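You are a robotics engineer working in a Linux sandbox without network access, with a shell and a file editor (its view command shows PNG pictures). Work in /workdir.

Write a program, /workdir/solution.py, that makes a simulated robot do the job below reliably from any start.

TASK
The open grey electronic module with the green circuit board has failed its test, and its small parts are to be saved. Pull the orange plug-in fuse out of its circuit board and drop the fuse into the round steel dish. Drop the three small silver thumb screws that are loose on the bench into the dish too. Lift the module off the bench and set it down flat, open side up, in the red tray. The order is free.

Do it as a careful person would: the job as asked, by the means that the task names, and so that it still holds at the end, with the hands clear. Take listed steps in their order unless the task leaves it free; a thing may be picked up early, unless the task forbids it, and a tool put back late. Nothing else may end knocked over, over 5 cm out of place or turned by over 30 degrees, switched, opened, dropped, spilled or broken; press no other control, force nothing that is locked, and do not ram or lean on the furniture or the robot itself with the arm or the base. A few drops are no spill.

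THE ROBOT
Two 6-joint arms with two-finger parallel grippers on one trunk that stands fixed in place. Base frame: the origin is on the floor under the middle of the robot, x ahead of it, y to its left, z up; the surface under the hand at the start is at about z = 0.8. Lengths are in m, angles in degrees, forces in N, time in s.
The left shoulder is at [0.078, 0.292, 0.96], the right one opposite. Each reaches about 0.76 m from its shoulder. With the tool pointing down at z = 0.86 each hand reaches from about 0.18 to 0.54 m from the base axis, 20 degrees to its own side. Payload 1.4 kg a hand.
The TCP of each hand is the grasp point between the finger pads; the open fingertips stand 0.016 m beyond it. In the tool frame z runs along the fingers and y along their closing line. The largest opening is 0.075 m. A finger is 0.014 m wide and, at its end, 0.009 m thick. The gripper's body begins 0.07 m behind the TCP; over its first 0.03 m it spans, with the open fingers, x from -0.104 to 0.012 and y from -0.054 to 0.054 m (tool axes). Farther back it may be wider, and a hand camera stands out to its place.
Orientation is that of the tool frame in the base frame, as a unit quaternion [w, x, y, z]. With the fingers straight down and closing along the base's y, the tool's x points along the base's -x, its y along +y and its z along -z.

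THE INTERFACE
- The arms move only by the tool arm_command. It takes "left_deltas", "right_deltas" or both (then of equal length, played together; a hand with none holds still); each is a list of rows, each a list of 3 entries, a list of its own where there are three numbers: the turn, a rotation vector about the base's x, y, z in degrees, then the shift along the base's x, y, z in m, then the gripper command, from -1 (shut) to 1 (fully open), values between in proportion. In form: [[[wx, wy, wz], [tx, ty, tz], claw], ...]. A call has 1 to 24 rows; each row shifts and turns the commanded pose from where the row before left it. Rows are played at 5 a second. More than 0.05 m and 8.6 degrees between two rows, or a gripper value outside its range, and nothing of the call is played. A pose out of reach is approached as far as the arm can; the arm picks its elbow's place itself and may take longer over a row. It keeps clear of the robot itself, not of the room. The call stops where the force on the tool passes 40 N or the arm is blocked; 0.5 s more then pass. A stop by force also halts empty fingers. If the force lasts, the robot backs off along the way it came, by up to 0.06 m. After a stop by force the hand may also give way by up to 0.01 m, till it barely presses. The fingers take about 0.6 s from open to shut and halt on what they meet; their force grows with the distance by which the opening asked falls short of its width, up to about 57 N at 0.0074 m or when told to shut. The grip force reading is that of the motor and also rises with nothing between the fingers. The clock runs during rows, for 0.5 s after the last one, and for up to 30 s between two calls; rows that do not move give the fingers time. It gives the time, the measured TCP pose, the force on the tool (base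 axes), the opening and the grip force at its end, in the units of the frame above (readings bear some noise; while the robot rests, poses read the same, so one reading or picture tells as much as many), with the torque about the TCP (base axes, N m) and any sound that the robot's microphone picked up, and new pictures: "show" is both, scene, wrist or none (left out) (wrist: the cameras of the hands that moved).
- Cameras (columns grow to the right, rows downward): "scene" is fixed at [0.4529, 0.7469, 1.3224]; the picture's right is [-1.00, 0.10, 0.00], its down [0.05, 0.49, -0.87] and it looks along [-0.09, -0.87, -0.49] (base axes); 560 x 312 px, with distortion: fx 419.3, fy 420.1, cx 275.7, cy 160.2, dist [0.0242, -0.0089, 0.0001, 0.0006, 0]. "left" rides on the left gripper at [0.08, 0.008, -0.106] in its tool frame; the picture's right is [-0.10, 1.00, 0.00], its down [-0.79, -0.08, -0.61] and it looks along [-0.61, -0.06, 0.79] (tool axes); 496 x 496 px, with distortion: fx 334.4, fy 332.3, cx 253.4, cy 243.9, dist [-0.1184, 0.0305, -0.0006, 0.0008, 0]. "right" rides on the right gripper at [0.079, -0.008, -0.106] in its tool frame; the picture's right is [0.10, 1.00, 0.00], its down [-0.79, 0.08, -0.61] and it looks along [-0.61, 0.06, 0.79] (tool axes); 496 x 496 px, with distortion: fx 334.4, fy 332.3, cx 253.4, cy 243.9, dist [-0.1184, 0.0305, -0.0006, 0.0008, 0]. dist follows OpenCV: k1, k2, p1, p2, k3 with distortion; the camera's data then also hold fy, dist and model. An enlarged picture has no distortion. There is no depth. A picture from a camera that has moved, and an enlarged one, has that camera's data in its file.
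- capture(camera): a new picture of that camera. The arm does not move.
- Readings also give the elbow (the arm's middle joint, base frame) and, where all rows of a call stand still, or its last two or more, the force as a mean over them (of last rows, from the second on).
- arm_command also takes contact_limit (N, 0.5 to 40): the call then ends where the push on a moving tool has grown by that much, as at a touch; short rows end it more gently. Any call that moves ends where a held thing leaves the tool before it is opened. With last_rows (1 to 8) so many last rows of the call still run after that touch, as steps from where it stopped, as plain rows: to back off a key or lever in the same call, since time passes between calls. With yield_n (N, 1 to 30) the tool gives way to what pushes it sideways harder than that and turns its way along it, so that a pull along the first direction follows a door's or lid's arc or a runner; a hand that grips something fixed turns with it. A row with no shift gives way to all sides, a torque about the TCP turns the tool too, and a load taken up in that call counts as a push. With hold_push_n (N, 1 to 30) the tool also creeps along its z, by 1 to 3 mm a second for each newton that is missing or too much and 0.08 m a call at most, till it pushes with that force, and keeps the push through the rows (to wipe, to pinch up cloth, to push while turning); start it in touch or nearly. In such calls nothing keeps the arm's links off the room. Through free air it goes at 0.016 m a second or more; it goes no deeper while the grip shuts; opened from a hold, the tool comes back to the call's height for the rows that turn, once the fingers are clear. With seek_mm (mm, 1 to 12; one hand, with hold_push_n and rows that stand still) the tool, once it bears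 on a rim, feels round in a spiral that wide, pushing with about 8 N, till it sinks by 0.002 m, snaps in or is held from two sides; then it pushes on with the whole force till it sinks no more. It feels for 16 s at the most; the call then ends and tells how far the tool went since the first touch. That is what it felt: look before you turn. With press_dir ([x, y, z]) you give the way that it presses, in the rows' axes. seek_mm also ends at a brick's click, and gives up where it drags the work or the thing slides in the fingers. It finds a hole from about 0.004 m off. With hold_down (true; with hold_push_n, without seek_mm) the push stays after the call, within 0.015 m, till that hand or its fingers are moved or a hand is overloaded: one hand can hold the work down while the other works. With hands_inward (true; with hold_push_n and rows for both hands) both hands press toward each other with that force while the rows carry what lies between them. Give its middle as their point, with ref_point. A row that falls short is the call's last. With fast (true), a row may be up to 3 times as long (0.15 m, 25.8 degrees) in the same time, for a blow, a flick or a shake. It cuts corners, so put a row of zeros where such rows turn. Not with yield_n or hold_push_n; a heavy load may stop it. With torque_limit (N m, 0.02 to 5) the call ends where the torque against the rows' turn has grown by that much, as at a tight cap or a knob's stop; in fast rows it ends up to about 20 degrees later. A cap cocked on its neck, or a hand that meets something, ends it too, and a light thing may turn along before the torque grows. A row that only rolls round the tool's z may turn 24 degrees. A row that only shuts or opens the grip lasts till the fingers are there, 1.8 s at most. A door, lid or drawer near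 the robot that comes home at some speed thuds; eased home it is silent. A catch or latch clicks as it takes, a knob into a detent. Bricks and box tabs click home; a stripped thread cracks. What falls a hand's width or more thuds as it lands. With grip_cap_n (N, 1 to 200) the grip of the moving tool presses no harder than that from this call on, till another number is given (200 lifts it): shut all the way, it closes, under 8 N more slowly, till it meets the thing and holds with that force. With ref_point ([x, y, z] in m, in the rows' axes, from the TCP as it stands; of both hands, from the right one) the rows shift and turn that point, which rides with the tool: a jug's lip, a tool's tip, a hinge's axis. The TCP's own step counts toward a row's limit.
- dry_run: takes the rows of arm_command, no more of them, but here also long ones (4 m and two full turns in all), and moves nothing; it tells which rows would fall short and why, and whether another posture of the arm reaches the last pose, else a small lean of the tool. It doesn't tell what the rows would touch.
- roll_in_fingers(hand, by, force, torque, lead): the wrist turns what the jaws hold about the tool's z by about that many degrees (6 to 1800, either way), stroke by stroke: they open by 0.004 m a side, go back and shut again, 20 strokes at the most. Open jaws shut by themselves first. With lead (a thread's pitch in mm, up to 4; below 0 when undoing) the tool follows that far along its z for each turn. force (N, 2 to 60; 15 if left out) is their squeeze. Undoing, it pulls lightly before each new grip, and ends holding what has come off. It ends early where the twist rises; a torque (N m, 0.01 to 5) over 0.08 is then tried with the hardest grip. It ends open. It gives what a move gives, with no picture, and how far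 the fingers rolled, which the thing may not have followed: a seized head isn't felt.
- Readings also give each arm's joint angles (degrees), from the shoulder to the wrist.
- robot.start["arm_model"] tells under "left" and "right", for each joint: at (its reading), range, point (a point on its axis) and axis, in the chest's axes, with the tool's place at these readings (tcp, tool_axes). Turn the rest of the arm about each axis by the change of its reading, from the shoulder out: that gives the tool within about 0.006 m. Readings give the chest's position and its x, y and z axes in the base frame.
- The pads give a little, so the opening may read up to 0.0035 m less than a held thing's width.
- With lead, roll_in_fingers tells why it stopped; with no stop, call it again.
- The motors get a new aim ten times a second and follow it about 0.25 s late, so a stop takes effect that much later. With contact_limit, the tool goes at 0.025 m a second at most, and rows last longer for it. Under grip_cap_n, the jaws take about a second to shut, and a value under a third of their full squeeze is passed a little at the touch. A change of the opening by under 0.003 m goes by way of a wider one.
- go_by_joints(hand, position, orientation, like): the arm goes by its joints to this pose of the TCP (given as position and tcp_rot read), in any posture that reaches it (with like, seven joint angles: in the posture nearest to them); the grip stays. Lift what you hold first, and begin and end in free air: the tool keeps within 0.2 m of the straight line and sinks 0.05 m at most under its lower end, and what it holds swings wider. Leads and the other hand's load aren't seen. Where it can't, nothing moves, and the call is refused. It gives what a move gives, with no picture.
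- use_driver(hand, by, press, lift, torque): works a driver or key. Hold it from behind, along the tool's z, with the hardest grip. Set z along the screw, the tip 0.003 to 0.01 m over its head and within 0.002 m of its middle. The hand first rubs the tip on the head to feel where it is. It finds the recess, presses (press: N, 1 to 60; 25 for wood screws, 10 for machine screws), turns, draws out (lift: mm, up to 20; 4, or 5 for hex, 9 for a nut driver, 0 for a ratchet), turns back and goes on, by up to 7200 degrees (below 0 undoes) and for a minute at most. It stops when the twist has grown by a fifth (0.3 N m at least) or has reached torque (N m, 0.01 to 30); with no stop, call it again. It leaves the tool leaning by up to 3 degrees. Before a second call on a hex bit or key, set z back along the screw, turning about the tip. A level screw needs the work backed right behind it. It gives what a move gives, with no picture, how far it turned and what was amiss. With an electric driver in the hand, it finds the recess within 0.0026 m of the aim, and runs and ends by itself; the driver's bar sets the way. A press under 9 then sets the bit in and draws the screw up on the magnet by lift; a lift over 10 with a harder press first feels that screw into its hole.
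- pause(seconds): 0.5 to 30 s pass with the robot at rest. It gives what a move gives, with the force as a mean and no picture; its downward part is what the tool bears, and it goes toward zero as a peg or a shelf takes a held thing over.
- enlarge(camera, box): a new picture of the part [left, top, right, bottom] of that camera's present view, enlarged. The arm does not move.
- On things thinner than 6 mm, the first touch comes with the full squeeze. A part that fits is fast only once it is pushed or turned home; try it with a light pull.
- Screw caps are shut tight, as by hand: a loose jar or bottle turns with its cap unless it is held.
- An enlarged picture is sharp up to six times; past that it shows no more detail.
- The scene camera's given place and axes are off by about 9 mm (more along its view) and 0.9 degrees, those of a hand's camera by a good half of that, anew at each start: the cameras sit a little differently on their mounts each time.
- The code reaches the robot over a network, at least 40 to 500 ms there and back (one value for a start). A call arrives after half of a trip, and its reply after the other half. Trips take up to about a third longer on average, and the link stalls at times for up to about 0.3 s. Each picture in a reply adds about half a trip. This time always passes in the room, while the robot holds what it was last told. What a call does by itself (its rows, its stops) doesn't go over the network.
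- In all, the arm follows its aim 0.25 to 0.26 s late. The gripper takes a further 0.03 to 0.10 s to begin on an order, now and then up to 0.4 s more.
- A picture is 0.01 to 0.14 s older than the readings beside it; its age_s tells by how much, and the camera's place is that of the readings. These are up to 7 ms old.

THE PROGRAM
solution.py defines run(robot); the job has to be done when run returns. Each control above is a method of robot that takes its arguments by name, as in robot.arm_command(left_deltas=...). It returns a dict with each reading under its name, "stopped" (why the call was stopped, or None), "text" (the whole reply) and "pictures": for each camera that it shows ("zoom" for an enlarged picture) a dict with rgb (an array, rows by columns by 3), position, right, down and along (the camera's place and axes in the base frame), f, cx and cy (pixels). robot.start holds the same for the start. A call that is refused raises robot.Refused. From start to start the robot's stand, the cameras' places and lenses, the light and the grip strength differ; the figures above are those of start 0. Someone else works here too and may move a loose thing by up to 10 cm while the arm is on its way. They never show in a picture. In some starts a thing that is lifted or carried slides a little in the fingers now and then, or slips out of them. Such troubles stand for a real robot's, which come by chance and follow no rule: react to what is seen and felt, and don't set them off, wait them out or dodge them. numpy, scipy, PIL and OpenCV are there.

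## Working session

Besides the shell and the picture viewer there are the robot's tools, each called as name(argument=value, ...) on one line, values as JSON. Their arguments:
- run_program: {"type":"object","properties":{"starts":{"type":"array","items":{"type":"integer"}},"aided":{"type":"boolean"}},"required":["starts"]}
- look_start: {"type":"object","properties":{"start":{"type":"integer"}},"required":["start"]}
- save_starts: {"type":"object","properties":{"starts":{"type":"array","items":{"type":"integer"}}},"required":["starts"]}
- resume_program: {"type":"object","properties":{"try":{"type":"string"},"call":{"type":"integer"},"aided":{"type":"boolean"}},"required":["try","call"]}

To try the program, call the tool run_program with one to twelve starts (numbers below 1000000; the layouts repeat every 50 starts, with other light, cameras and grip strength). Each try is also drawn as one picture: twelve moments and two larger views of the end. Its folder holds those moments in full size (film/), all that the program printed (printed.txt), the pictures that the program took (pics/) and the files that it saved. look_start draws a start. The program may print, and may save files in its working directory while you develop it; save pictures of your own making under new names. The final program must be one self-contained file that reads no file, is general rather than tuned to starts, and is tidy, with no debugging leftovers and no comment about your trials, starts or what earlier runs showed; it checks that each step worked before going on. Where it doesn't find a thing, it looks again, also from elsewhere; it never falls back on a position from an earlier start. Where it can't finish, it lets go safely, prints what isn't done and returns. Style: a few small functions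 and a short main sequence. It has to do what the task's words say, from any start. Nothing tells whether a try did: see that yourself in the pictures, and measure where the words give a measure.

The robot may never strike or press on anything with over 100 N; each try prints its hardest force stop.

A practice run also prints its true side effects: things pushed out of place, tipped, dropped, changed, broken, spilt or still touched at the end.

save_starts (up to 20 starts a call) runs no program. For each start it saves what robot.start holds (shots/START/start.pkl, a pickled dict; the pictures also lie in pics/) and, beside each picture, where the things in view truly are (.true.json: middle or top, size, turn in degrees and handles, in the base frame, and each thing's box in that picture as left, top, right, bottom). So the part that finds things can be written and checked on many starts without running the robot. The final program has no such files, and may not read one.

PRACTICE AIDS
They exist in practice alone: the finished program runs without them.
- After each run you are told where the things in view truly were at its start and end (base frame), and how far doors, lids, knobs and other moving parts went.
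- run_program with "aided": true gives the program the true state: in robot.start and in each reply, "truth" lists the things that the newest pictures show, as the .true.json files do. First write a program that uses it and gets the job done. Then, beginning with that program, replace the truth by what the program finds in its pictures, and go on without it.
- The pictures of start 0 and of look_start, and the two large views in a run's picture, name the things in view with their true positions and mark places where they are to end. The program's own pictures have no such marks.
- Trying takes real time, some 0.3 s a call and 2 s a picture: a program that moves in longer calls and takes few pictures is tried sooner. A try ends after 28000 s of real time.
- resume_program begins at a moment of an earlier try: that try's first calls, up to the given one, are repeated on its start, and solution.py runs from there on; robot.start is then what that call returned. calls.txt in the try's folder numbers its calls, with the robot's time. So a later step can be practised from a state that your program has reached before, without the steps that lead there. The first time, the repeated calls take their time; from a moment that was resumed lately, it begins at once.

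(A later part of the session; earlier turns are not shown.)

```bash
cd /workdir; R=$(ls -dt runs/*start3 | head -1); echo $R; cat $R/notes.txt | cut -c1-330
```

```text
runs/007_start3
  #1 t=1 L d=[0.0, 0.0, 0.0] p=[259.7, 460.5, 1030.8] rv=[0.9, 0.1, 0.2] F=[-0.2, -0.8, 0.3] M=[-0.01, 0.0, -0.02] op=75.2 gf=0 
  #2 t=2 R d=[0.0, 0.0, 76.0] p=[398.0, -299.9, 953.1] rv=[-0.3, 1.1, 0.5] F=[-2.4, -0.9, -2.7] M=[0.0, -0.04, 0.05] op=74.9 gf=0 
  #3 t=3 R d=[-68.0, -0.0, -3.0] p=[332.8, -300.1, 956.5] rv=[-0.3, -10.9, -0.1] F=[4.4, 1.0, 2.5] M=[-0.03, 0.0, 0.03] op=74.9 gf=0 
  #4 t=4 R d=[0.0, 0.0, 0.0] p=[330.6, -299.7, 955.8] rv=[0.0, -10.7, -0.1] F=[0.8, 0.9, -0.5] M=[0.02, -0.01, -0.04] op=0.2 gf=44 
  #5 t=6 R d=[119.0, -20.0, -26.0] p=[450.9, -320.4, 936.1] rv=[-0.4, -46.1, -0.2] F=[0.0, 2.4, 2.8] M=[-0.04, 0.14, -0.08] op=0.2 gf=44 
  #6 t=10 R d=[-1.0, 0.0, -6.0] p=[448.4, -320.7, 923.1] rv=[35.2, -34.9, -84.2] F=[3.1, 1.1, 0.2] M=[-0.07, 0.1, -0.02] op=0.2 gf=44 
  #7 t=11 R d=[2.0, 1.0, -93.0] p=[451.7, -320.6, 835.3] rv=[36.1, -35.8, -84.9] F=[-0.7, -1.6, -0.3] M=[0.0, -0.04, 0.07] op=0.2 gf=44 
  #8 t=12 R d=[-2.0, 1.0, -5.0] p=[449.0, -320.0, 828.4] rv=[35.2, -35.1, -85.2] F=[-0.2, 0.5, 4.1] M=[0.04, 0.09, -0.01] op=0.2 gf=44 
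  #9 t=14 R d=[0.0, 0.0, -40.0] p=[449.7, -319.3, 810.4] rv=[35.8, -35.4, -85.0] F=[-2.2, -0.5, -1.1] M=[-0.05, 0.04, 0.01] op=0.2 gf=43 {'stopped in row 2 (right hand)': "the force on the tool changed by as much as was asked; the commanded pose now lies on the row's line, as far along as the tool got", 'stopped': "stopped in ro
  #10 t=16 R d=[0.0, 0.0, 0.0] p=[455.0, -319.6, 808.3] rv=[39.1, -37.0, -83.6] F=[-12.5, -2.5, 16.3] M=[-0.15, 0.1, -0.04] op=0.2 gf=43 
  #11 t=19 R d=[0.0, 0.0, 0.0] p=[457.0, -319.2, 807.9] rv=[40.1, -37.6, -83.4] F=[-15.0, -3.8, 17.7] M=[-0.14, 0.1, -0.09] op=0.2 gf=43 
  #12 pause 
[-14.9, -2.1, 17.8] [0.457, -0.3191, 0.8079]
  #13 t=21 R d=[0.0, 0.0, 30.0] p=[447.2, -318.1, 810.4] rv=[36.0, -34.5, -85.2] F=[1.8, -0.4, -4.5] M=[0.06, -0.12, 0.04] op=0.2 gf=43 
  #14 t=22 R d=[0.0, 0.0, 50.0] p=[445.9, -318.3, 858.9] rv=[35.1, -34.1, -85.4] F=[0.4, -0.4, -3.2] M=[0.01, -0.09, 0.0] op=0.2 gf=44 
  #15 t=25 L d=[170.0, -290.0, -11.0] p=[426.2, 169.8, 1019.5] rv=[-0.5, -14.8, -0.3] F=[-7.9, 2.6, -5.7] M=[-0.08, 0.02, -0.06] op=75.2 gf=0 
  #16 capture left {'taken': ''}
mount [ 4.1  2.6 -9.1] miss [[-0.1 -0.  -0.1]
 [ 0.1  0.   0.1]]
  #17 capture left {'taken': ''}
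  #18 t=27 L d=[0.0, 0.0, 0.0] p=[428.5, 168.7, 1020.0] rv=[-0.5, -15.1, -0.1] F=[-3.6, 2.0, -3.0] M=[-0.04, -0.01, -0.05] op=36.1 gf=0 
  #19 t=29 L d=[67.0, -39.0, -154.0] p=[495.4, 132.1, 869.8] rv=[-1.1, -12.2, 0.6] F=[-10.1, 3.8, -1.1] M=[-0.07, -0.04, -0.04] op=36.1 gf=0 
  #20 t=30 L d=[0.0, -2.0, -4.0] p=[496.5, 130.8, 866.6] rv=[-1.5, -12.1, 0.7] F=[-5.2, 1.8, -0.4] M=[0.03, -0.01, -0.02] op=36.1 gf=0 
  #21 t=30 L d=[-1.0, -1.0, -26.0] p=[497.5, 128.7, 843.3] rv=[-1.8, -12.9, 0.7] F=[0.7, -0.4, 2.2] M=[0.04, 0.07, -0.05] op=36.1 gf=0 
  #22 t=31 L d=[-2.0, 1.0, -2.0] p=[495.4, 129.2, 839.6] rv=[-2.0, -12.2, 0.7] F=[1.7, -0.8, 1.6] M=[0.09, -0.02, 0.03] op=36.1 gf=0 
  #23 t=36 R d=[-46.0, 188.0, 81.0] p=[400.7, -131.1, 942.6] rv=[16.3, -38.3, 42.8] F=[0.0, 0.2, 0.0] M=[-0.05, 0.09, -0.05] op=0.2 gf=43 
0 45 35 ['row 2 (row 2: the arm would meet the other arm; short by 0.048 m and 0.0 degrees; no clear post', 'row 1, 2 (row 1: the arm would meet the other arm; short by 0.012 m and 0.0 degrees; no clear p', 'row 1, 2 (row 1: the arm would meet the other arm; short by 0.026 m and 1.0 degrees; no clear p']
0 45 50 ['every row is in reach', 'row 2 (row 2: the arm would meet the other arm; short by 0.017 m and 0.0 degrees; no clear post', 'row 2 (row 2: the arm would meet the other arm; short by 0.025 m and 0.0 degrees; no clear post']
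0 65 35 ['row 2 (row 2: the arm would meet the other arm; short by 0.039 m and 0.0 degrees; no clear post', 'row 1, 2 (row 1: the arm would meet the other arm; short by 0.003 m and 0.0 degrees; no clear p', 'row 1, 2 (row 1: the arm would meet the other arm; short by 0.007 m and 1.0 degrees; no clear p']
0 65 50 ['every row is in reach', 'every row is in reach', 'every row is in reach']
0 85 35 ['row 2 (row 2: the arm would meet the other arm; short by 0.046 m and 0.0 degrees; no clear post', 'row 2 (row 2: the arm would meet the other arm; short by 0.069 m and 0.0 degrees; no clear post', "row 1, 2 (row 1: the arm can't take that pose from this posture; short by 0.018 m and 3.0 degre"]
0 85 50 ['every row is in reach', 'every row is in reach', 'every row is in reach']
90 45 35 ['every row is in reach', 'every row is in reach', 'every row is in reach']
90 45 50 ['every row is in reach', 'every row is in reach', 'every row is in reach']
90 65 35 ['every row is in reach', 'every row is in reach', 'every row is in reach']
90 65 50 ['every row is in reach', 'every row is in reach', 'every row is in reach']
90 85 35 ['every row is in reach', 'every row is in reach', "row 1, 2 (row 1: the arm can't take that pose from this posture; short by 0.035 m and 10.0 degr"]
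90 85 50 ['every row is in reach', 'every row is in reach', 'every row is in reach']
-90 45 35 ['every row is in reach', 'row 2 (row 2: the arm would meet the other arm; short by 0.033 m and 0.0 degrees; no clear post', 'row 2 (row 2: the arm would meet the other arm; short by 0.068 m and 0.0 degrees; no clear post']
-90 45 50 ['every row is in reach', 'every row is in reach', 'every row is in reach']
-90 65 35 ['every row is in reach', 'every row is in reach', 'every row is in reach']
-90 65 50 ['every row is in reach', 'every row is in reach', 'every row is in reach']
-90 85 35 ['row 1, 2 (row 1: joint 6 at its end (1 is at the shoulder); short by 0.021 m and 17.0 degrees; ', 'row 1, 2 (row 1: joint 6 at its end (1 is at the shoulder); short by 0.025 m and 19.0 degrees; ', 'row 1, 2 (row 1: joint 6 at its end (1 is at the shoulder); short by 0.035 m and 22.0 degrees; ']
-90 85 50 ['row 1, 2 (row 1: joint 6 at its end (1 is at the shoulder); short by 0.015 m and 14.0 degrees; ', 'row 1, 2 (row 1: joint 6 at its end (1 is at the shoulder); short by 0.02 m and 16.0 degrees; n', 'row 1, 2 (row 1: joint 6 at its end (1 is at the shoulder); short by 0.024 m and 17.0 degrees; ']
```

```bash
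cd /workdir && ls && ls dev tmp runs && cat dev/core1.py
```

```text
dev
pics
runs
shots
solution.py
start0
tmp
dev:
core1.py
e1.py
e2.py
e3.py
e4.py
e5.py
featcam.py
kin.py
lib0.py
rec.py
truecam.py

runs:
003_start0
004_start0
004_start10
004_start5
005_start6
006_start3
007_start3

tmp:
a.png
cat.py
geo1.py
ins.py
list.py
m1.png
m2.png
m3.png
mont.py
prof.py
startfit.py
import itertools
import cv2
import numpy as np
from scipy.ndimage import maximum_filter
from scipy.optimize import least_squares
from scipy.spatial.transform import Rotation

BENCH = 0.8
UP = np.array([0.0, 0.0, 1.0])
OPENING = 0.075
RIM = BENCH + 0.06
INSERTS = np.array([[-0.057, -0.082, 0], [-0.057, 0.082, 0], [0.057, 0.082, 0], [0.057, -0.082, 0]])

def turn(vector):
    return Rotation.from_rotvec(vector, degrees=True).as_matrix()

def turn_between(a, b):
    return Rotation.from_matrix(b @ a.T).as_rotvec(degrees=True)

def tool_axes(yaw, lean):
    return turn([0, 0, yaw]) @ turn([0, -lean, 0]) @ np.diag([-1.0, 1.0, -1.0])

def heading(vector):
    return np.degrees(np.arctan2(vector[1], vector[0]))

class View:
    def __init__(self, picture, pos=None, axes=None):
        rgb = picture["rgb"].astype(np.float32)
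        self.pos = np.array(picture["position"]) if pos is None else pos
        self.axes = np.array([picture[k] for k in ("right", "down", "along")]).T if axes is None else axes
        self.lens = np.array([[picture["f"], 0, picture["cx"]], [0, picture.get("fy", picture["f"]), picture["cy"]], [0, 0, 1.0]])
        self.dist = np.array(picture.get("dist", np.zeros(5)), float)
        level = rgb.mean(2, keepdims=True)
        self.rgb = rgb / np.median((rgb / (level + 1))[level[..., 0] >= np.median(level)], 0)
        self.grey = self.rgb.mean(2)

    def project(self, points):
        local = (np.asarray(points) - self.pos) @ self.axes
        x, y = np.moveaxis(local[..., :2] / np.maximum(local[..., 2:], 1e-3), -1, 0)
        k1, k2, p1, p2, k3 = self.dist
        r2 = np.minimum(x * x + y * y, 2.0)
        gain = 1 + r2 * (k1 + r2 * (k2 + r2 * k3))
        bent = np.stack([x * gain + 2 * p1 * x * y + p2 * (r2 + 2 * x * x), y * gain + 2 * p2 * x * y + p1 * (r2 + 2 * y * y)], -1)
        return bent * self.lens.diagonal()[:2] + self.lens[:2, 2]

    def rays(self, pixels):
        flat = cv2.undistortPoints(np.asarray(pixels, float).reshape(-1, 1, 2), self.lens, self.dist)[:, 0]
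        rays = np.c_[flat, np.ones(len(flat))] @ self.axes.T
        return rays / np.linalg.norm(rays, axis=1, keepdims=True)

    def at_height(self, pixels, z):
        rays = self.rays(pixels)
        return self.pos + rays * (z - self.pos[2]) / np.minimum(rays[:, 2:], -1e-3)

    def flatten(self, image, centre, half, step, axes=np.eye(3)):
        ticks = np.arange(-half, half + step / 2, step)
        points = centre + ticks[:, None, None] * axes[:, 0] + ticks[None, :, None] * axes[:, 1]
        pixels = self.project(points).astype(np.float32)
        return cv2.remap(image, pixels, None, cv2.INTER_LINEAR, borderMode=cv2.BORDER_REPLICATE), points, pixels

class Hand:
    def __init__(self, robot, side, state):
        self.robot, self.side, self.state = robot, side, state
        self.twist, self.shift, self.mount, self.claw = np.eye(3), np.zeros(3), None, 1.0

    def read(self, name):
        return np.array(self.state[f"{self.side}_{name}"])

    @property
    def read_axes(self):
        return Rotation.from_quat(self.read("tcp_rot"), scalar_first=True).as_matrix()

    @property
    def axes(self):
        return self.read_axes @ self.twist

    @property
    def pos(self):
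        return self.read("position") + self.shift

    def view(self, picture):
        given = View(picture)
        mount = self.read_axes.T @ (given.pos - self.read("position")) if self.mount is None else self.mount
        return View(picture, self.pos + self.axes @ mount, self.axes @ self.read_axes.T @ given.axes)

    def look(self):
        reply = self.robot.capture(camera=self.side)
        return self.view(reply["pictures"][self.side])

    def play(self, rows, **options):
        reply = self.robot.arm_command(**{f"{self.side}_deltas": rows}, **options)
        self.state.update(reply)
        return reply

    def step(self, shift=(0, 0, 0), spin=(0, 0, 0), pace=0.03, **options):
        shift, spin = np.array(shift, float), np.array(spin, float)
        count = int(np.ceil(max(np.linalg.norm(shift) / pace, np.linalg.norm(spin) / 7, 1)))
        rows = [[(spin / count).tolist(), (shift / count).tolist(), self.claw]] * count
        for first in range(0, count, 24):
            reply = self.play(rows[first:first + 24], **options)
            if reply["stopped"]:
                break
        return reply

    def move(self, pos, axes=None, within=0.01, **options):
        axes = self.axes if axes is None else axes
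        for attempt in range(6):
            reply = self.step(pos - self.pos, turn_between(self.axes, axes), **options)
            if reply["stopped"] or np.linalg.norm(pos - self.pos) < within:
                break
        return not reply["stopped"]

    def grip(self, width, **options):
        self.claw = float(np.clip(2 * width / OPENING - 1, -1, 1))
        return self.step(**options)

def fingertip(view, guess):
    left, top = np.round(guess).astype(int) - (28, 28)
    window = cv2.GaussianBlur(view.rgb.max(2), (0, 0), 0.6)[top:top + 68, left:left + 57]
    dark = np.percentile(window[-10:], 12)
    mask = cv2.morphologyEx((window < dark * 1.25 + 14).astype(np.uint8), cv2.MORPH_OPEN, np.ones((2, 2)))
    labels = cv2.connectedComponents(mask)[1]
    rows, cols = np.nonzero(labels == np.bincount(labels[-1], labels[-1] > 0).argmax())
    return np.array([cols[rows <= rows.min() + 1].mean() + left, rows.min() - 1.0 + top])

def calibrate_mount(hand, view):
    half = float(hand.read("opening")) / 2 + 0.0016
    tips = hand.pos + np.array([[0.0045, -half, 0.016], [0.0045, half, 0.016]]) @ hand.axes.T
    rays = view.rays([fingertip(view, guess) for guess in view.project(tips)])
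    across = np.eye(3) - rays[:, :, None] * rays[:, None, :]
    pos = np.linalg.solve(across.sum(0), np.einsum("kij,kj->i", across, tips))
    note("mount", (hand.axes.T @ (pos - view.pos) * 1000).round(1), 'miss', (np.einsum("kij,kj->ki", across, tips - pos) * 1000).round(1))
    hand.mount = hand.axes.T @ (pos - hand.pos)

def insert_pixels(view, centre, axes):
    step = 0.0005
    flat, _, pixels = view.flatten(view.grey, centre, 0.15, step, axes)
    radius = np.hypot(*np.mgrid[-8:9, -8:9]) * step
    pattern = cv2.GaussianBlur(np.clip((radius - 0.0016) / 0.0008, 0, 1).astype(np.float32), (0, 0), 1.0)
    score = np.pad(cv2.matchTemplate(flat, pattern, cv2.TM_CCOEFF_NORMED), 8)
    ring = (radius > 0.003) & (radius < 0.0042)
    boss = cv2.filter2D(flat, -1, ring / ring.sum())
    good = (score == maximum_filter(score, 15)) & (score > 0.7) & (boss > 80) & (cv2.blur(flat, (3, 3)) < 0.8 * boss)
    return pixels[good][np.argsort(-score[good])[:10]]

def fit_module(view, pixels, which, centre, axes, tilt):
    def errors(x):
        seen = view.project(centre + x[:3] / 1000 + INSERTS[which] @ (turn(x[3:]) @ axes).T)
        return np.r_[(seen - pixels).ravel() / 0.4, x / [50, 50, 15, tilt, tilt, 15]]
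    fit = least_squares(errors, np.zeros(6), method="lm")
    return centre + fit.x[:3] / 1000, turn(fit.x[3:]) @ axes, 2 * fit.cost

def find_module(view, near, tilt=5.0):
    pixels = insert_pixels(view, near, np.eye(3))
    points = view.at_height(pixels, near[2]) if len(pixels) else []
    best = None
    for (a, b), (i, j) in itertools.product(itertools.permutations(range(len(points)), 2), ((0, 1), (1, 2), (0, 2))):
        seen, model = points[b] - points[a], INSERTS[j] - INSERTS[i]
        if abs(np.linalg.norm(seen) / np.linalg.norm(model) - 1) > 0.16:
            continue
        axes = turn([0, 0, heading(seen) - heading(model)])
        centre = (points[a] + points[b]) / 2 - axes @ (INSERTS[i] + INSERTS[j]) / 2
        if np.linalg.norm(centre - near) > 0.06:
            continue
        gaps = np.linalg.norm((centre + INSERTS @ axes.T)[:, None] - points, axis=2)
        which = gaps.min(1) < 0.025
        centre, axes, cost = fit_module(view, pixels[gaps.argmin(1)[which]], which, centre, axes, tilt)
        if cost < 20 and (best is None or (which.sum(), -cost) > best[:2]):
            best = (which.sum(), -cost, centre, axes @ turn([0, 0, 180 * (axes[0, 0] < 0)]))
    return best

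def level(hand, centre, axes):
    normal = axes[:, 2]
    fix = Rotation.align_vectors([UP], [normal])[0].as_matrix()
    centre = hand.pos + fix @ (centre - hand.pos)
    hand.twist = hand.read_axes.T @ fix @ hand.axes
    hand.shift = hand.shift + UP * (RIM - centre[2])
    return np.r_[centre[:2], RIM], fix @ axes
```

```bash
cd /workdir && cat dev/rec.py && echo ------- && cat dev/e4.py && echo ------- && cat dev/e5.py && echo ------ && cat dev/kin.py && cat tmp/cat.py
```

```text
# ---- dev only ----
import pickle as _pickle, traceback as _tb
np.set_printoptions(precision=4, suppress=True, linewidth=220)
_NOTES = open('notes.txt', 'w'); _LOG = []
def note(*a):
    print(*a, file=_NOTES); _NOTES.flush()
def _r(v, n=1): return np.round(np.array(v, float), n).tolist()
class _Rec:
    def __init__(s, robot): s._r = robot; s.start = robot.start; s.Refused = robot.Refused; _LOG.append(('start', {}, robot.start)); s.truth = robot.start.get('truth'); s.n = 0
    def __getattr__(s, name):
        f = getattr(s._r, name)
        def call(**kw):
            r = f(**kw); _LOG.append((name, kw, r)); s.n += 1
            if r.get('truth'): s.truth = r['truth']
            line = f"  #{s.n} {name}"
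            for h in ('left', 'right'):
                if h + '_deltas' in kw and name == 'arm_command':
                    R = Rotation.from_quat(r[h + '_tcp_rot'], scalar_first=True).as_matrix()
                    line = f"  #{s.n} t={r['t']:.0f} {h[0].upper()} d={_r(np.sum([x[1] for x in kw[h+'_deltas']],0)*1000,0)} p={_r(np.array(r[h+'_position'])*1000)} rv={_r(turn_between(tool_axes(0,0),R))} F={r[h+'_wrist_force']} M={r[h+'_moment']} op={r[h+'_opening']*1000:.1f} gf={r[h+'_gripper_force']:.0f}"
            if name in ('capture', 'enlarge'): line += ' ' + kw['camera']
            known = ('stopped', 'text', 't', 'truth', 'pictures', 'chest position', 'chest axes')
            extra = {k: v for k, v in r.items() if k not in known and not k.startswith(('left_', 'right_')) and 'joints allow' not in k}
            if r.get('stopped'): extra['stopped'] = r['stopped']
            note(line, str(extra)[:260] if extra else '')
            return r
        return call
_run = run
def run(robot):
    try: _run(_Rec(robot))
    except Exception: note(_tb.format_exc()); raise
    finally: _pickle.dump(_LOG, open('log.pkl', 'wb'))
-------
def T(robot, name): return [(t['centre'], t['yaw'], t['tilt']) for t in robot.truth if t['name'] == name]
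def run(robot):
    state = dict(robot.start); L, R = Hand(robot, 'left', state), Hand(robot, 'right', state)
    m = np.array(T(robot, 'electronic module')[0][0]) + [0.012, 0, 0.03]; tray = np.array(T(robot, 'reject tray')[0][0]); dish = np.array(T(robot, 'steel parts dish')[0][0])
    for h in (L, R): h.move(np.r_[h.pos[:2], max(h.pos[2], 0.96)])
    R.move(np.array([0.3, -0.3, 1.0]), tool_axes(0, 10))
    L.move(m + [-0.07, 0, 0.16], tool_axes(0, 15))
    v = L.look(); calibrate_mount(L, v); v = L.look()
    n, c, centre, axes = find_module(v, m); note('module', n, c, centre, turn_between(np.eye(3), axes))
    centre, axes = level(L, centre, axes); note('level', centre, turn_between(np.eye(3), L.twist), L.shift)
    yaw = heading(axes[:, 0]); lean = 12
    L.grip(0.036)
    for hgt in (0.05, 0.025):
        fuse = centre + axes @ [-0.004, -0.04, -0.018]; A = tool_axes(yaw, lean)
        goal = fuse - A @ [-0.004, 0, 0.004]
        L.move(goal + UP * hgt, A, within=0.002)
        o = find_module(L.look(), centre, 1.0); note('track', o and (o[0], o[1], o[2], turn_between(np.eye(3), o[3])))
        if o: centre, axes = o[2:]
    fuse = centre + axes @ [-0.004, -0.04, -0.018]; goal = fuse - A @ [-0.004, 0, 0.004]
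    L.move(goal, A, within=0.0015, pace=0.01); L.look()
    L.grip(0); L.step(); L.look()
    for i in range(9):
        L.step([0, 0, 0.004], show='wrist' if i % 3 == 2 else 'none'); note('   ', T(robot, 'electronic module'), T(robot, 'plug-in fuse'))
    L.step([0, 0, 0.03], show='both')
    d = dish + [0, 0, 0.07]; A = tool_axes(heading(d - [0.06, 0.3, 0]), 25)
    L.move(d, A); L.look(); L.move(d - UP * 0.06); L.look(); L.grip(0.036); L.look(); L.move(d + UP * 0.04)
    note('   ', T(robot, 'plug-in fuse'))
    # module
    L.move(m + [-0.07, 0.03, 0.14], tool_axes(0, 15))
    n, c, centre, axes = find_module(L.look(), m); note('module', n, c, centre, turn_between(np.eye(3), axes))
    centre, axes = level(L, centre, axes); yaw = heading(axes[:, 0]); A = tool_axes(yaw, 52)
    goal = centre + axes @ [0.0, 0.0885, -0.015]
    L.move(goal + [-0.03, 0, 0.06], A, within=0.003)
    o = find_module(L.look(), centre, 1.0); note('track', o and (o[0], o[1], o[2], turn_between(np.eye(3), o[3])))
    if o: centre, axes = o[2:]
    goal = centre + axes @ [0.0, 0.0885, -0.015]
    L.move(goal + [0, 0, 0.04], A, within=0.003); L.look()
    L.move(goal, A, within=0.002, pace=0.01); L.look(); robot.capture(camera='scene')
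    L.grip(0); L.step(); L.look(); note('   ', T(robot, 'electronic module'))
    for i in range(6):
        L.step([0, 0, 0.012], pace=0.006); note('   ', T(robot, 'electronic module'))
    L.look(); robot.enlarge(camera='scene', box=[140, 60, 480, 312]); robot.pause(seconds=1)
    want = tray + [-0.1125 + 0.089 + 0.012, 0.02, 0]; d = want - m; d[2] = 0
    p0 = L.pos
    for i in range(4):
        L.step(d / 4, pace=0.015); note('   ', T(robot, 'electronic module'))
    robot.enlarge(camera='scene', box=[140, 60, 480, 312])
    for i in range(12):
        L.step([0, 0, -0.007], pace=0.004); note('   ', T(robot, 'electronic module'), T(robot, 'reject tray'))
        if L.pos[2] < goal[2] + 0.003: break
    L.look(); robot.enlarge(camera='scene', box=[140, 60, 480, 312])
    L.grip(0.03); note('   ', T(robot, 'electronic module'))
    L.step([-0.03, 0, 0.06], pace=0.015); L.look()
-------
def T(robot, name): return [(t['centre'], t['yaw'], t['tilt']) for t in robot.truth if t['name'] == name]
def run(robot):
    state = dict(robot.start); L, R = Hand(robot, 'left', state), Hand(robot, 'right', state)
    m = np.array(T(robot, 'electronic module')[0][0]) + [0.012, 0, 0.03]
    for h in (L, R): h.move(np.r_[h.pos[:2], max(h.pos[2], 0.96)])
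    R.move(np.array([0.33, -0.3, 0.95]), tool_axes(0, 10))
    # push test on the bare bench
    R.grip(0)
    for lean, roll in ((45, 0), (45, 90)):
        A = tool_axes(0, lean) @ turn([0, 0, roll])
        R.move(np.array([0.45, -0.32, 0.93]), A)
        if roll == 0: continue
        R.move(np.array([0.45, -0.32, 0.83]), A, within=0.003)
        R.step([0, 0, -0.04], contact_limit=5)
        for i in range(2): R.play([[[0, 0, 0], [0, 0, 0], -1]] * 10, hold_push_n=15, press_dir=[0, 0, -1], hold_down=True)
        r = robot.pause(seconds=1); note(r['right_wrist_force'], r['right_position'])
        R.step([0, 0, 0.03]); R.step([0, 0, 0.05])
    L.move(m + [-0.07, 0, 0.16], tool_axes(0, 15))
    v = L.look(); calibrate_mount(L, v); v = L.look()
    n, c, centre, axes = find_module(v, m)
    centre, axes = level(L, centre, axes)
    yaw = heading(axes[:, 0]); lean = 12
    L.grip(0.036)
    fuse = centre + axes @ [-0.004, -0.04, -0.018]; A = tool_axes(yaw, lean)
    goal = fuse - A @ [-0.004, 0, 0.004]
    L.move(goal + UP * 0.025, A, within=0.003); L.move(goal, A, within=0.002)
    R.move(m + [-0.1, -0.3, 0.08], tool_axes(45, 40))
    for roll in (0, 90, -90):
      for az in (45, 65, 85):
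        for lean in (35, 50):
            out = []
            for dx in (-0.03, 0.0, 0.04):
                A = tool_axes(az, lean) @ turn([0, 0, roll]); p = m + [dx, -0.0885, 0] - A[:, 2] * 0.012; p0 = p - A[:, 2] * 0.08
                r = robot._r.dry_run(right_deltas=[[turn_between(R.axes, A).tolist(), (p0 - R.pos).tolist(), -1], [[0, 0, 0], (p - p0).tolist(), -1]])
                out.append(r['text'].replace('right hand would fall short: ', '')[:95])
            note(roll, az, lean, out)
------
import numpy as np, pickle
from scipy.spatial.transform import Rotation as Rot
from scipy.optimize import least_squares
DOWN = np.diag([-1.0, 1.0, -1.0])
def tool(yaw=0, lean=0, roll=0):
    return Rot.from_euler('z', yaw, degrees=True).as_matrix() @ Rot.from_euler('y', -lean, degrees=True).as_matrix() @ DOWN @ Rot.from_euler('z', roll, degrees=True).as_matrix()
class Arm:
    def __init__(s, st, h):
        m = st['arm_model'][h]; k=[0,1,3,4,5,6]
        s.at=np.array(m['at'])[k]; s.rng=np.array(m['range'])[k]; s.pt=np.array(m['point'])[k]+[0,0,0.96]; s.ax=np.array(m['axis'])[k]
        s.ax/=np.linalg.norm(s.ax,axis=1)[:,None]
        s.tcp=np.array(m['tcp'])+[0,0,0.96]; s.R=Rot.from_matrix(np.array(m['tool_axes']).T).as_matrix()
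    def fk(s,q,full=False):
        R=np.eye(3); t=np.zeros(3); P=[];A=[]
        for i in range(6):
            P.append(R@s.pt[i]+t); A.append(R@s.ax[i])
            Ri=Rot.from_rotvec(s.ax[i]*np.radians(q[i]-s.at[i])).as_matrix()
            t=t+R@(s.pt[i]-Ri@s.pt[i]); R=R@Ri
        if full: return R@s.tcp+t,R@s.R,np.array(P),np.array(A)
        return R@s.tcp+t,R@s.R
    def ik(s,p,R,q0=(0,30,90,40,90,0)):
        def f(q):
            a,b=s.fk(q); return np.r_[(a-p)*1000,Rot.from_matrix(b@R.T).as_rotvec(degrees=True)*4]
        lo=s.rng[:,0].copy(); lo[2]=16
        r=least_squares(f,np.array(q0,float),bounds=(lo,s.rng[:,1]))
        return r.x,np.linalg.norm(r.fun)
if __name__=='__main__':
    np.set_printoptions(precision=1,suppress=True)
    st=pickle.load(open('/workdir/shots/0/start.pkl','rb')); L=Arm(st,'left'); Rr=Arm(st,'right')
    for lean in(40,45,50,55,60):
        print(lean,*L.ik(np.array([0.717,0.195,0.848]),tool(0,lean)),*L.ik(np.array([0.717,0.195,0.90]),tool(0,lean)),*L.ik(np.array([0.40,0.31,0.845]),tool(0,lean)))
    for lean in(0,10,20,30,40):
        print('fuse',lean,*L.ik(np.array([0.496,0.13,0.84]),tool(0,lean)),*L.ik(np.array([0.496,0.13,0.90]),tool(0,lean)))
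    for lean in(0,10,20,30,40):
        print('screw',lean,*Rr.ik(np.array([0.59,-0.16,0.83]),tool(15,lean)),*Rr.ik(np.array([0.59,-0.16,0.89]),tool(15,lean)))
    for lean in(0,10,20,30,40):
        print('dish R',lean,*Rr.ik(np.array([0.48,-0.04,0.87]),tool(30,lean)),'L',*L.ik(np.array([0.48,-0.04,0.87]),tool(-39,lean)),*L.ik(np.array([0.43,-0.09,0.87]),tool(-45,lean)))
    for lean in(-20,-10,0,10,20):
        for r in (0.25,0.3,0.35,0.4,0.45,0.5,0.55):
            zs=[z for z in np.arange(0.84,1.2,0.02) if L.ik(np.array([r,0.3,z]),tool(0,lean))[1]<1]
            print(lean,r,(round(min(zs),2),round(max(zs),2)) if zs else None,end=' | ')
        print()
import sys,cv2,numpy as np
out=sys.argv[1]; cols=int(sys.argv[2]); S=int(sys.argv[3])
ims=[]
for f in sys.argv[4:]:
    im=cv2.imread(f); k=S/max(im.shape[:2]); im=cv2.resize(im,None,fx=k,fy=k,interpolation=cv2.INTER_AREA if k<1 else cv2.INTER_CUBIC)
    cv2.putText(im,f.split('/')[-1][:-4],(5,16),0,0.5,(0,255,255),1)
    ims.append(im)
H=max(i.shape[0] for i in ims); W=max(i.shape[1] for i in ims)
ims=[cv2.copyMakeBorder(i,0,H-i.shape[0],0,W-i.shape[1],0) for i in ims]
while len(ims)%cols: ims.append(ims[0]*0)
cv2.imwrite(out,np.vstack([np.hstack(ims[i:i+cols]) for i in range(0,len(ims),cols)]))
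```

View /workdir/start0/pics/000_scene.png

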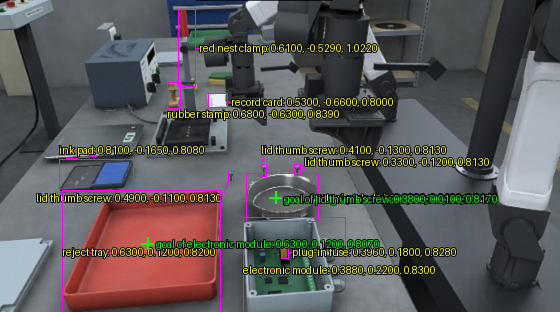

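```bash
cd /workdir && ls runs/006_start3/pics runs/006_start3/film && cat runs/006_start3/notes.txt | cut -c1-230 | head -80
```

```text
runs/006_start3/film:
00_0s.png
01_6s.png
02_6s.png
03_12s.png
04_17s.png
05_23s.png
06_23s.png
07_26s.png
08_32s.png
09_39s.png
10_39s.png
11_39s.png

runs/006_start3/pics:
000_left.json
000_left.png
000_right.json
000_right.png
000_scene.json
000_scene.png
006_left.json
006_left.png
007_left.json
007_left.png
014_left.json
014_left.png
016_left.json
016_left.png
019_left.json
019_left.png
023_left.json
023_left.png
026_left.json
026_left.png
029_left.json
029_left.png
033_left.json
033_left.png
034_left.json
034_left.png
034_scene.json
034_scene.png
037_left.json
037_left.png
042_left.json
042_left.png
044_left.json
044_left.png
049_left.json
049_left.png
  #1 t=1 L d=[0.0, 0.0, 0.0] p=[259.7, 460.5, 1030.8] rv=[0.9, 0.1, 0.2] F=[-0.2, -0.8, 0.3] M=[-0.01, 0.0, -0.02] op=75.2 gf=0 
  #2 t=2 R d=[0.0, 0.0, 76.0] p=[398.8, -299.8, 953.6] rv=[-0.3, 1.0, 0.5] F=[-1.6, -0.9, -2.1] M=[0.0, -0.03, 0.05] op=74.9 gf=0 
  #3 t=3 R d=[-99.0, -0.0, 46.0] p=[305.0, -299.3, 1006.9] rv=[-0.1, -11.4, 0.2] F=[2.4, 0.2, 2.3] M=[-0.03, -0.08, 0.07] op=74.9 gf=0 
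  #4 t=6 L d=[170.0, -290.0, -11.0] p=[428.1, 166.4, 1022.8] rv=[-0.5, -15.1, -0.1] F=[-8.2, 4.6, -5.6] M=[-0.06, -0.02, -0.09] op=75.2 gf=0 
  #5 capture left {'taken': ''}
mount [ 3.2  2.3 -9.4] miss [[ 0.1 -0.   0.1]
 [-0.1  0.  -0.1]]
  #6 capture left {'taken': ''}
module 4 -0.46625581250560577 [0.5053 0.165  0.8565] [-1.4938  0.2644  0.5017]
level [0.5061 0.1694 0.86  ] [-1.4439 -0.2533  0.3905] [0.     0.     0.0031]
  #7 t=8 L d=[0.0, 0.0, 0.0] p=[429.0, 165.6, 1023.2] rv=[-0.6, -15.2, -0.2] F=[-4.0, 2.5, -3.0] M=[-0.05, -0.03, 0.02] op=36.4 gf=0 
  #8 t=10 L d=[69.0, -36.0, -131.0] p=[497.2, 134.8, 893.5] rv=[-0.6, -11.9, 1.0] F=[-10.3, 4.2, -1.1] M=[0.04, 0.0, -0.05] op=36.4 gf=0 
  #9 t=11 L d=[0.0, -6.0, -2.0] p=[497.8, 131.2, 892.6] rv=[-1.4, -11.9, 0.7] F=[-5.7, 2.9, -0.3] M=[0.04, 0.04, -0.03] op=36.4 gf=0 
  #10 t=12 L d=[-0.0, -2.0, -1.0] p=[498.3, 129.0, 889.5] rv=[-1.6, -11.6, 0.6] F=[-10.7, 4.8, -1.5] M=[0.1, -0.07, -0.03] op=36.4 gf=0 
  #11 t=13 L d=[-1.0, 0.0, 2.0] p=[498.3, 127.9, 892.1] rv=[-1.5, -11.7, 0.6] F=[5.1, -3.0, 1.2] M=[0.0, 0.08, -0.07] op=36.4 gf=0 
  #12 capture left {'taken': ''}
track (np.int64(2), np.float64(-0.012118719638111446), array([0.5032, 0.168 , 0.8616]), array([ 0.009 , -0.0062,  0.4913]))
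  #13 t=14 L d=[-3.0, -0.0, -24.0] p=[494.7, 128.3, 866.7] rv=[-1.5, -11.2, 1.0] F=[4.8, -2.4, 1.0] M=[0.07, 0.06, -0.04] op=36.4 gf=0 
  #14 capture left {'taken': ''}
track (np.int64(2), np.float64(-0.0006057396433113994), array([0.5029, 0.1681, 0.8619]), array([ 0.002 , -0.0014,  0.4813]))
  #15 t=15 L d=[-0.0, -0.0, -23.0] p=[495.3, 125.9, 848.3] rv=[-1.7, -12.2, 0.8] F=[2.1, -0.8, 0.3] M=[0.0, 0.07, -0.01] op=36.4 gf=0 
  #16 t=16 L d=[-1.0, 2.0, -4.0] p=[494.3, 126.8, 844.5] rv=[-1.6, -12.1, 0.8] F=[1.2, 0.2, 0.8] M=[0.02, 0.03, 0.0] op=36.4 gf=0 
  #17 capture left {'taken': ''}
  #18 t=17 L d=[0.0, 0.0, 0.0] p=[494.2, 127.6, 844.5] rv=[-1.5, -11.9, 0.9] F=[-3.2, 1.7, 0.5] M=[-0.01, 0.01, -0.04] op=20.3 gf=58 
  #19 t=18 L d=[0.0, 0.0, 0.0] p=[494.2, 127.6, 844.5] rv=[-1.5, -11.9, 0.9] F=[-3.1, 1.5, 0.6] M=[-0.02, -0.02, 0.02] op=20.3 gf=58 
  #20 capture left {'taken': ''}
  #21 t=19 L d=[0.0, 0.0, 4.0] p=[494.3, 128.0, 844.6] rv=[-1.5, -11.9, 0.9] F=[-9.7, 3.1, -2.3] M=[-0.06, -0.1, -0.02] op=20.3 gf=57 
    [([0.488, 0.169, 0.83], -90.0, 0)] [([0.496, 0.129, 0.828], -90.0, 0)]
  #22 t=20 L d=[0.0, 0.0, 4.0] p=[494.2, 128.0, 844.8] rv=[-1.5, -11.8, 0.9] F=[-9.7, 4.4, -2.5] M=[-0.1, -0.11, 0.0] op=20.3 gf=58 
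    [([0.488, 0.169, 0.83], -90.0, 0)] [([0.496, 0.129, 0.828], -90.0, 0)]
  #23 t=21 L d=[0.0, 0.0, 4.0] p=[493.4, 128.4, 845.0] rv=[-1.4, -11.6, 0.9] F=[-4.5, 1.3, -3.5] M=[-0.19, -0.22, -0.01] op=20.3 gf=58 
    [([0.487, 0.17, 0.83], -90.0, 0)] [([0.495, 0.13, 0.828], -90.0, 0)]
  #24 t=21 L d=[0.0, 0.0, 4.0] p=[490.2, 128.7, 846.5] rv=[-1.1, -10.7, 0.9] F=[-8.1, 2.1, -4.8] M=[-0.18, -0.12, 0.01] op=20.3 gf=58 
    [([0.484, 0.171, 0.832], -90.0, 1)] [([0.492, 0.131, 0.829], -90.0, 1)]
  #25 t=22 L d=[0.0, 0.0, 4.0] p=[490.2, 129.3, 848.5] rv=[-1.0, -10.4, 0.9] F=[-12.0, 3.9, -5.2] M=[-0.14, -0.1, 0.02] op=20.3 gf=58 
    [([0.483, 0.171, 0.834], -90.0, 1)] [([0.491, 0.131, 0.831], -90.0, 2)]
  #26 t=23 L d=[0.0, 0.0, 4.0] p=[490.4, 128.5, 851.1] rv=[-1.0, -10.3, 0.9] F=[-5.8, 2.1, -4.8] M=[-0.12, -0.06, 0.01] op=20.3 gf=58 
    [([0.484, 0.171, 0.836], -90.0, 2)] [([0.492, 0.13, 0.834], -90.0, 2)]
  #27 t=24 L d=[0.0, 0.0, 4.0] p=[489.2, 129.3, 852.6] rv=[-0.9, -9.9, 0.8] F=[-5.4, 3.0, -5.5] M=[-0.14, -0.06, 0.03] op=20.3 gf=58 
    [([0.482, 0.171, 0.838], -90.0, 2)] [([0.49, 0.131, 0.835], -90.0, 2)]
  #28 t=25 L d=[0.0, 0.0, 4.0] p=[489.7, 128.9, 856.1] rv=[-0.9, -10.0, 0.8] F=[-4.5, 1.7, -6.6] M=[-0.11, -0.09, -0.04] op=20.3 gf=58 
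    [([0.483, 0.171, 0.841], -90.0, 2)] [([0.491, 0.131, 0.839], -90.0, 2)]
  #29 t=26 L d=[0.0, 0.0, 4.0] p=[490.7, 128.5, 860.6] rv=[-1.0, -10.0, 0.9] F=[-6.1, 2.9, -5.0] M=[-0.15, -0.12, -0.01] op=20.3 gf=58 
    [([0.484, 0.17, 0.846], -90.0, 2)] [([0.492, 0.13, 0.843], -90.0, 2)]
  #30 t=26 L d=[0.0, 0.0, 30.0] p=[490.7, 128.7, 887.3] rv=[-0.8, -9.6, 0.8] F=[-4.0, 1.6, -8.3] M=[-0.15, -0.11, -0.03] op=20.3 gf=59 
  #31 t=29 L d=[-11.0, -169.0, 1.0] p=[472.7, -27.7, 896.6] rv=[-10.1, -21.2, -37.9] F=[-6.8, 7.4, -1.6] M=[-0.09, 0.39, -0.05] op=20.3 gf=58 
  #32 t=29 L d=[7.0, -12.0, -9.0] p=[477.3, -41.4, 894.9] rv=[-10.0, -23.2, -38.7] F=[-3.3, 3.3, 1.2] M=[0.17, 0.38, -0.01] op=20.3 gf=58 
  #33 capture left {'taken': ''}
  #34 t=31 L d=[3.0, 1.0, -67.0] p=[503.3, -64.4, 885.0] rv=[-13.5, -32.7, -38.3] F=[-2.5, 1.2, 13.5] M=[0.18, 0.39, 0.0] op=20.3 gf=58 
  #35 t=32 L d=[-23.0, 24.0, -57.0] p=[504.3, -63.5, 881.8] rv=[-13.5, -32.0, -38.3] F=[-8.4, 6.7, 23.4] M=[0.04, 0.23, 0.04] op=20.4 gf=58 
  #36 t=33 L d=[-24.0, 24.0, -54.0] p=[509.1, -68.2, 887.0] rv=[-14.6, -32.5, -38.2] F=[-9.0, 8.3, -0.8] M=[-0.05, 0.0, -0.02] op=20.4 gf=58 {'stops so far': 1, 'stopped in row 3 (left hand)': 'the arm was blocked; the commanded p
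  #37 capture left {'taken': ''}
  #38 t=34 L d=[0.0, 0.0, 0.0] p=[505.6, -65.0, 880.4] rv=[-14.1, -30.9, -38.3] F=[-4.5, 4.2, 0.1] M=[-0.07, -0.04, 0.0] op=35.7 gf=0 {'stops so far': 1}
  #39 capture left {'taken': ''}
  #40 t=36 L d=[-26.0, 25.0, 47.0] p=[478.2, -39.5, 915.9] rv=[-13.5, -30.0, -38.4] F=[2.9, -2.9, -0.1] M=[-0.07, -0.08, -0.01] op=35.7 gf=0 {'stops so far': 1}
  #41 t=36 L d=[2.0, -1.0, 12.0] p=[475.6, -37.1, 921.0] rv=[-13.4, -29.5, -38.3] F=[2.1, -1.3, -1.3] M=[0.0, -0.01, 0.02] op=35.7 gf=0 {'stops so far': 1}
    [([0.508, -0.066, 0.87], -135.0, 1)]
  #42 t=39 L d=[-46.0, 237.0, 76.0] p=[433.9, 197.0, 998.9] rv=[-1.6, -15.2, -0.5] F=[1.4, -0.8, -1.3] M=[-0.03, -0.06, -0.08] op=35.7 gf=0 {'stops so far': 1}
  #43 capture left {'taken': ''}
Traceback (most recent call last):
  File "solution.py", line 261, in run
    try: _run(_Rec(robot))
         ~~~~^^^^^^^^^^^^^
  File "solution.py", line 208, in run
    n, c, centre, axes = find_module(L.look(), m); note('module', n, c, centre, turn_between(np.eye(3), axes))
    ^^^^^^^^^^^^^^^^^^
TypeError: cannot unpack non-iterable NoneType object
```

```bash
cd /workdir && python tmp/cat.py tmp/a.png 4 400 $(ls runs/006_start3/pics/*_left.png | head -12)
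```

```text
(no output)
```

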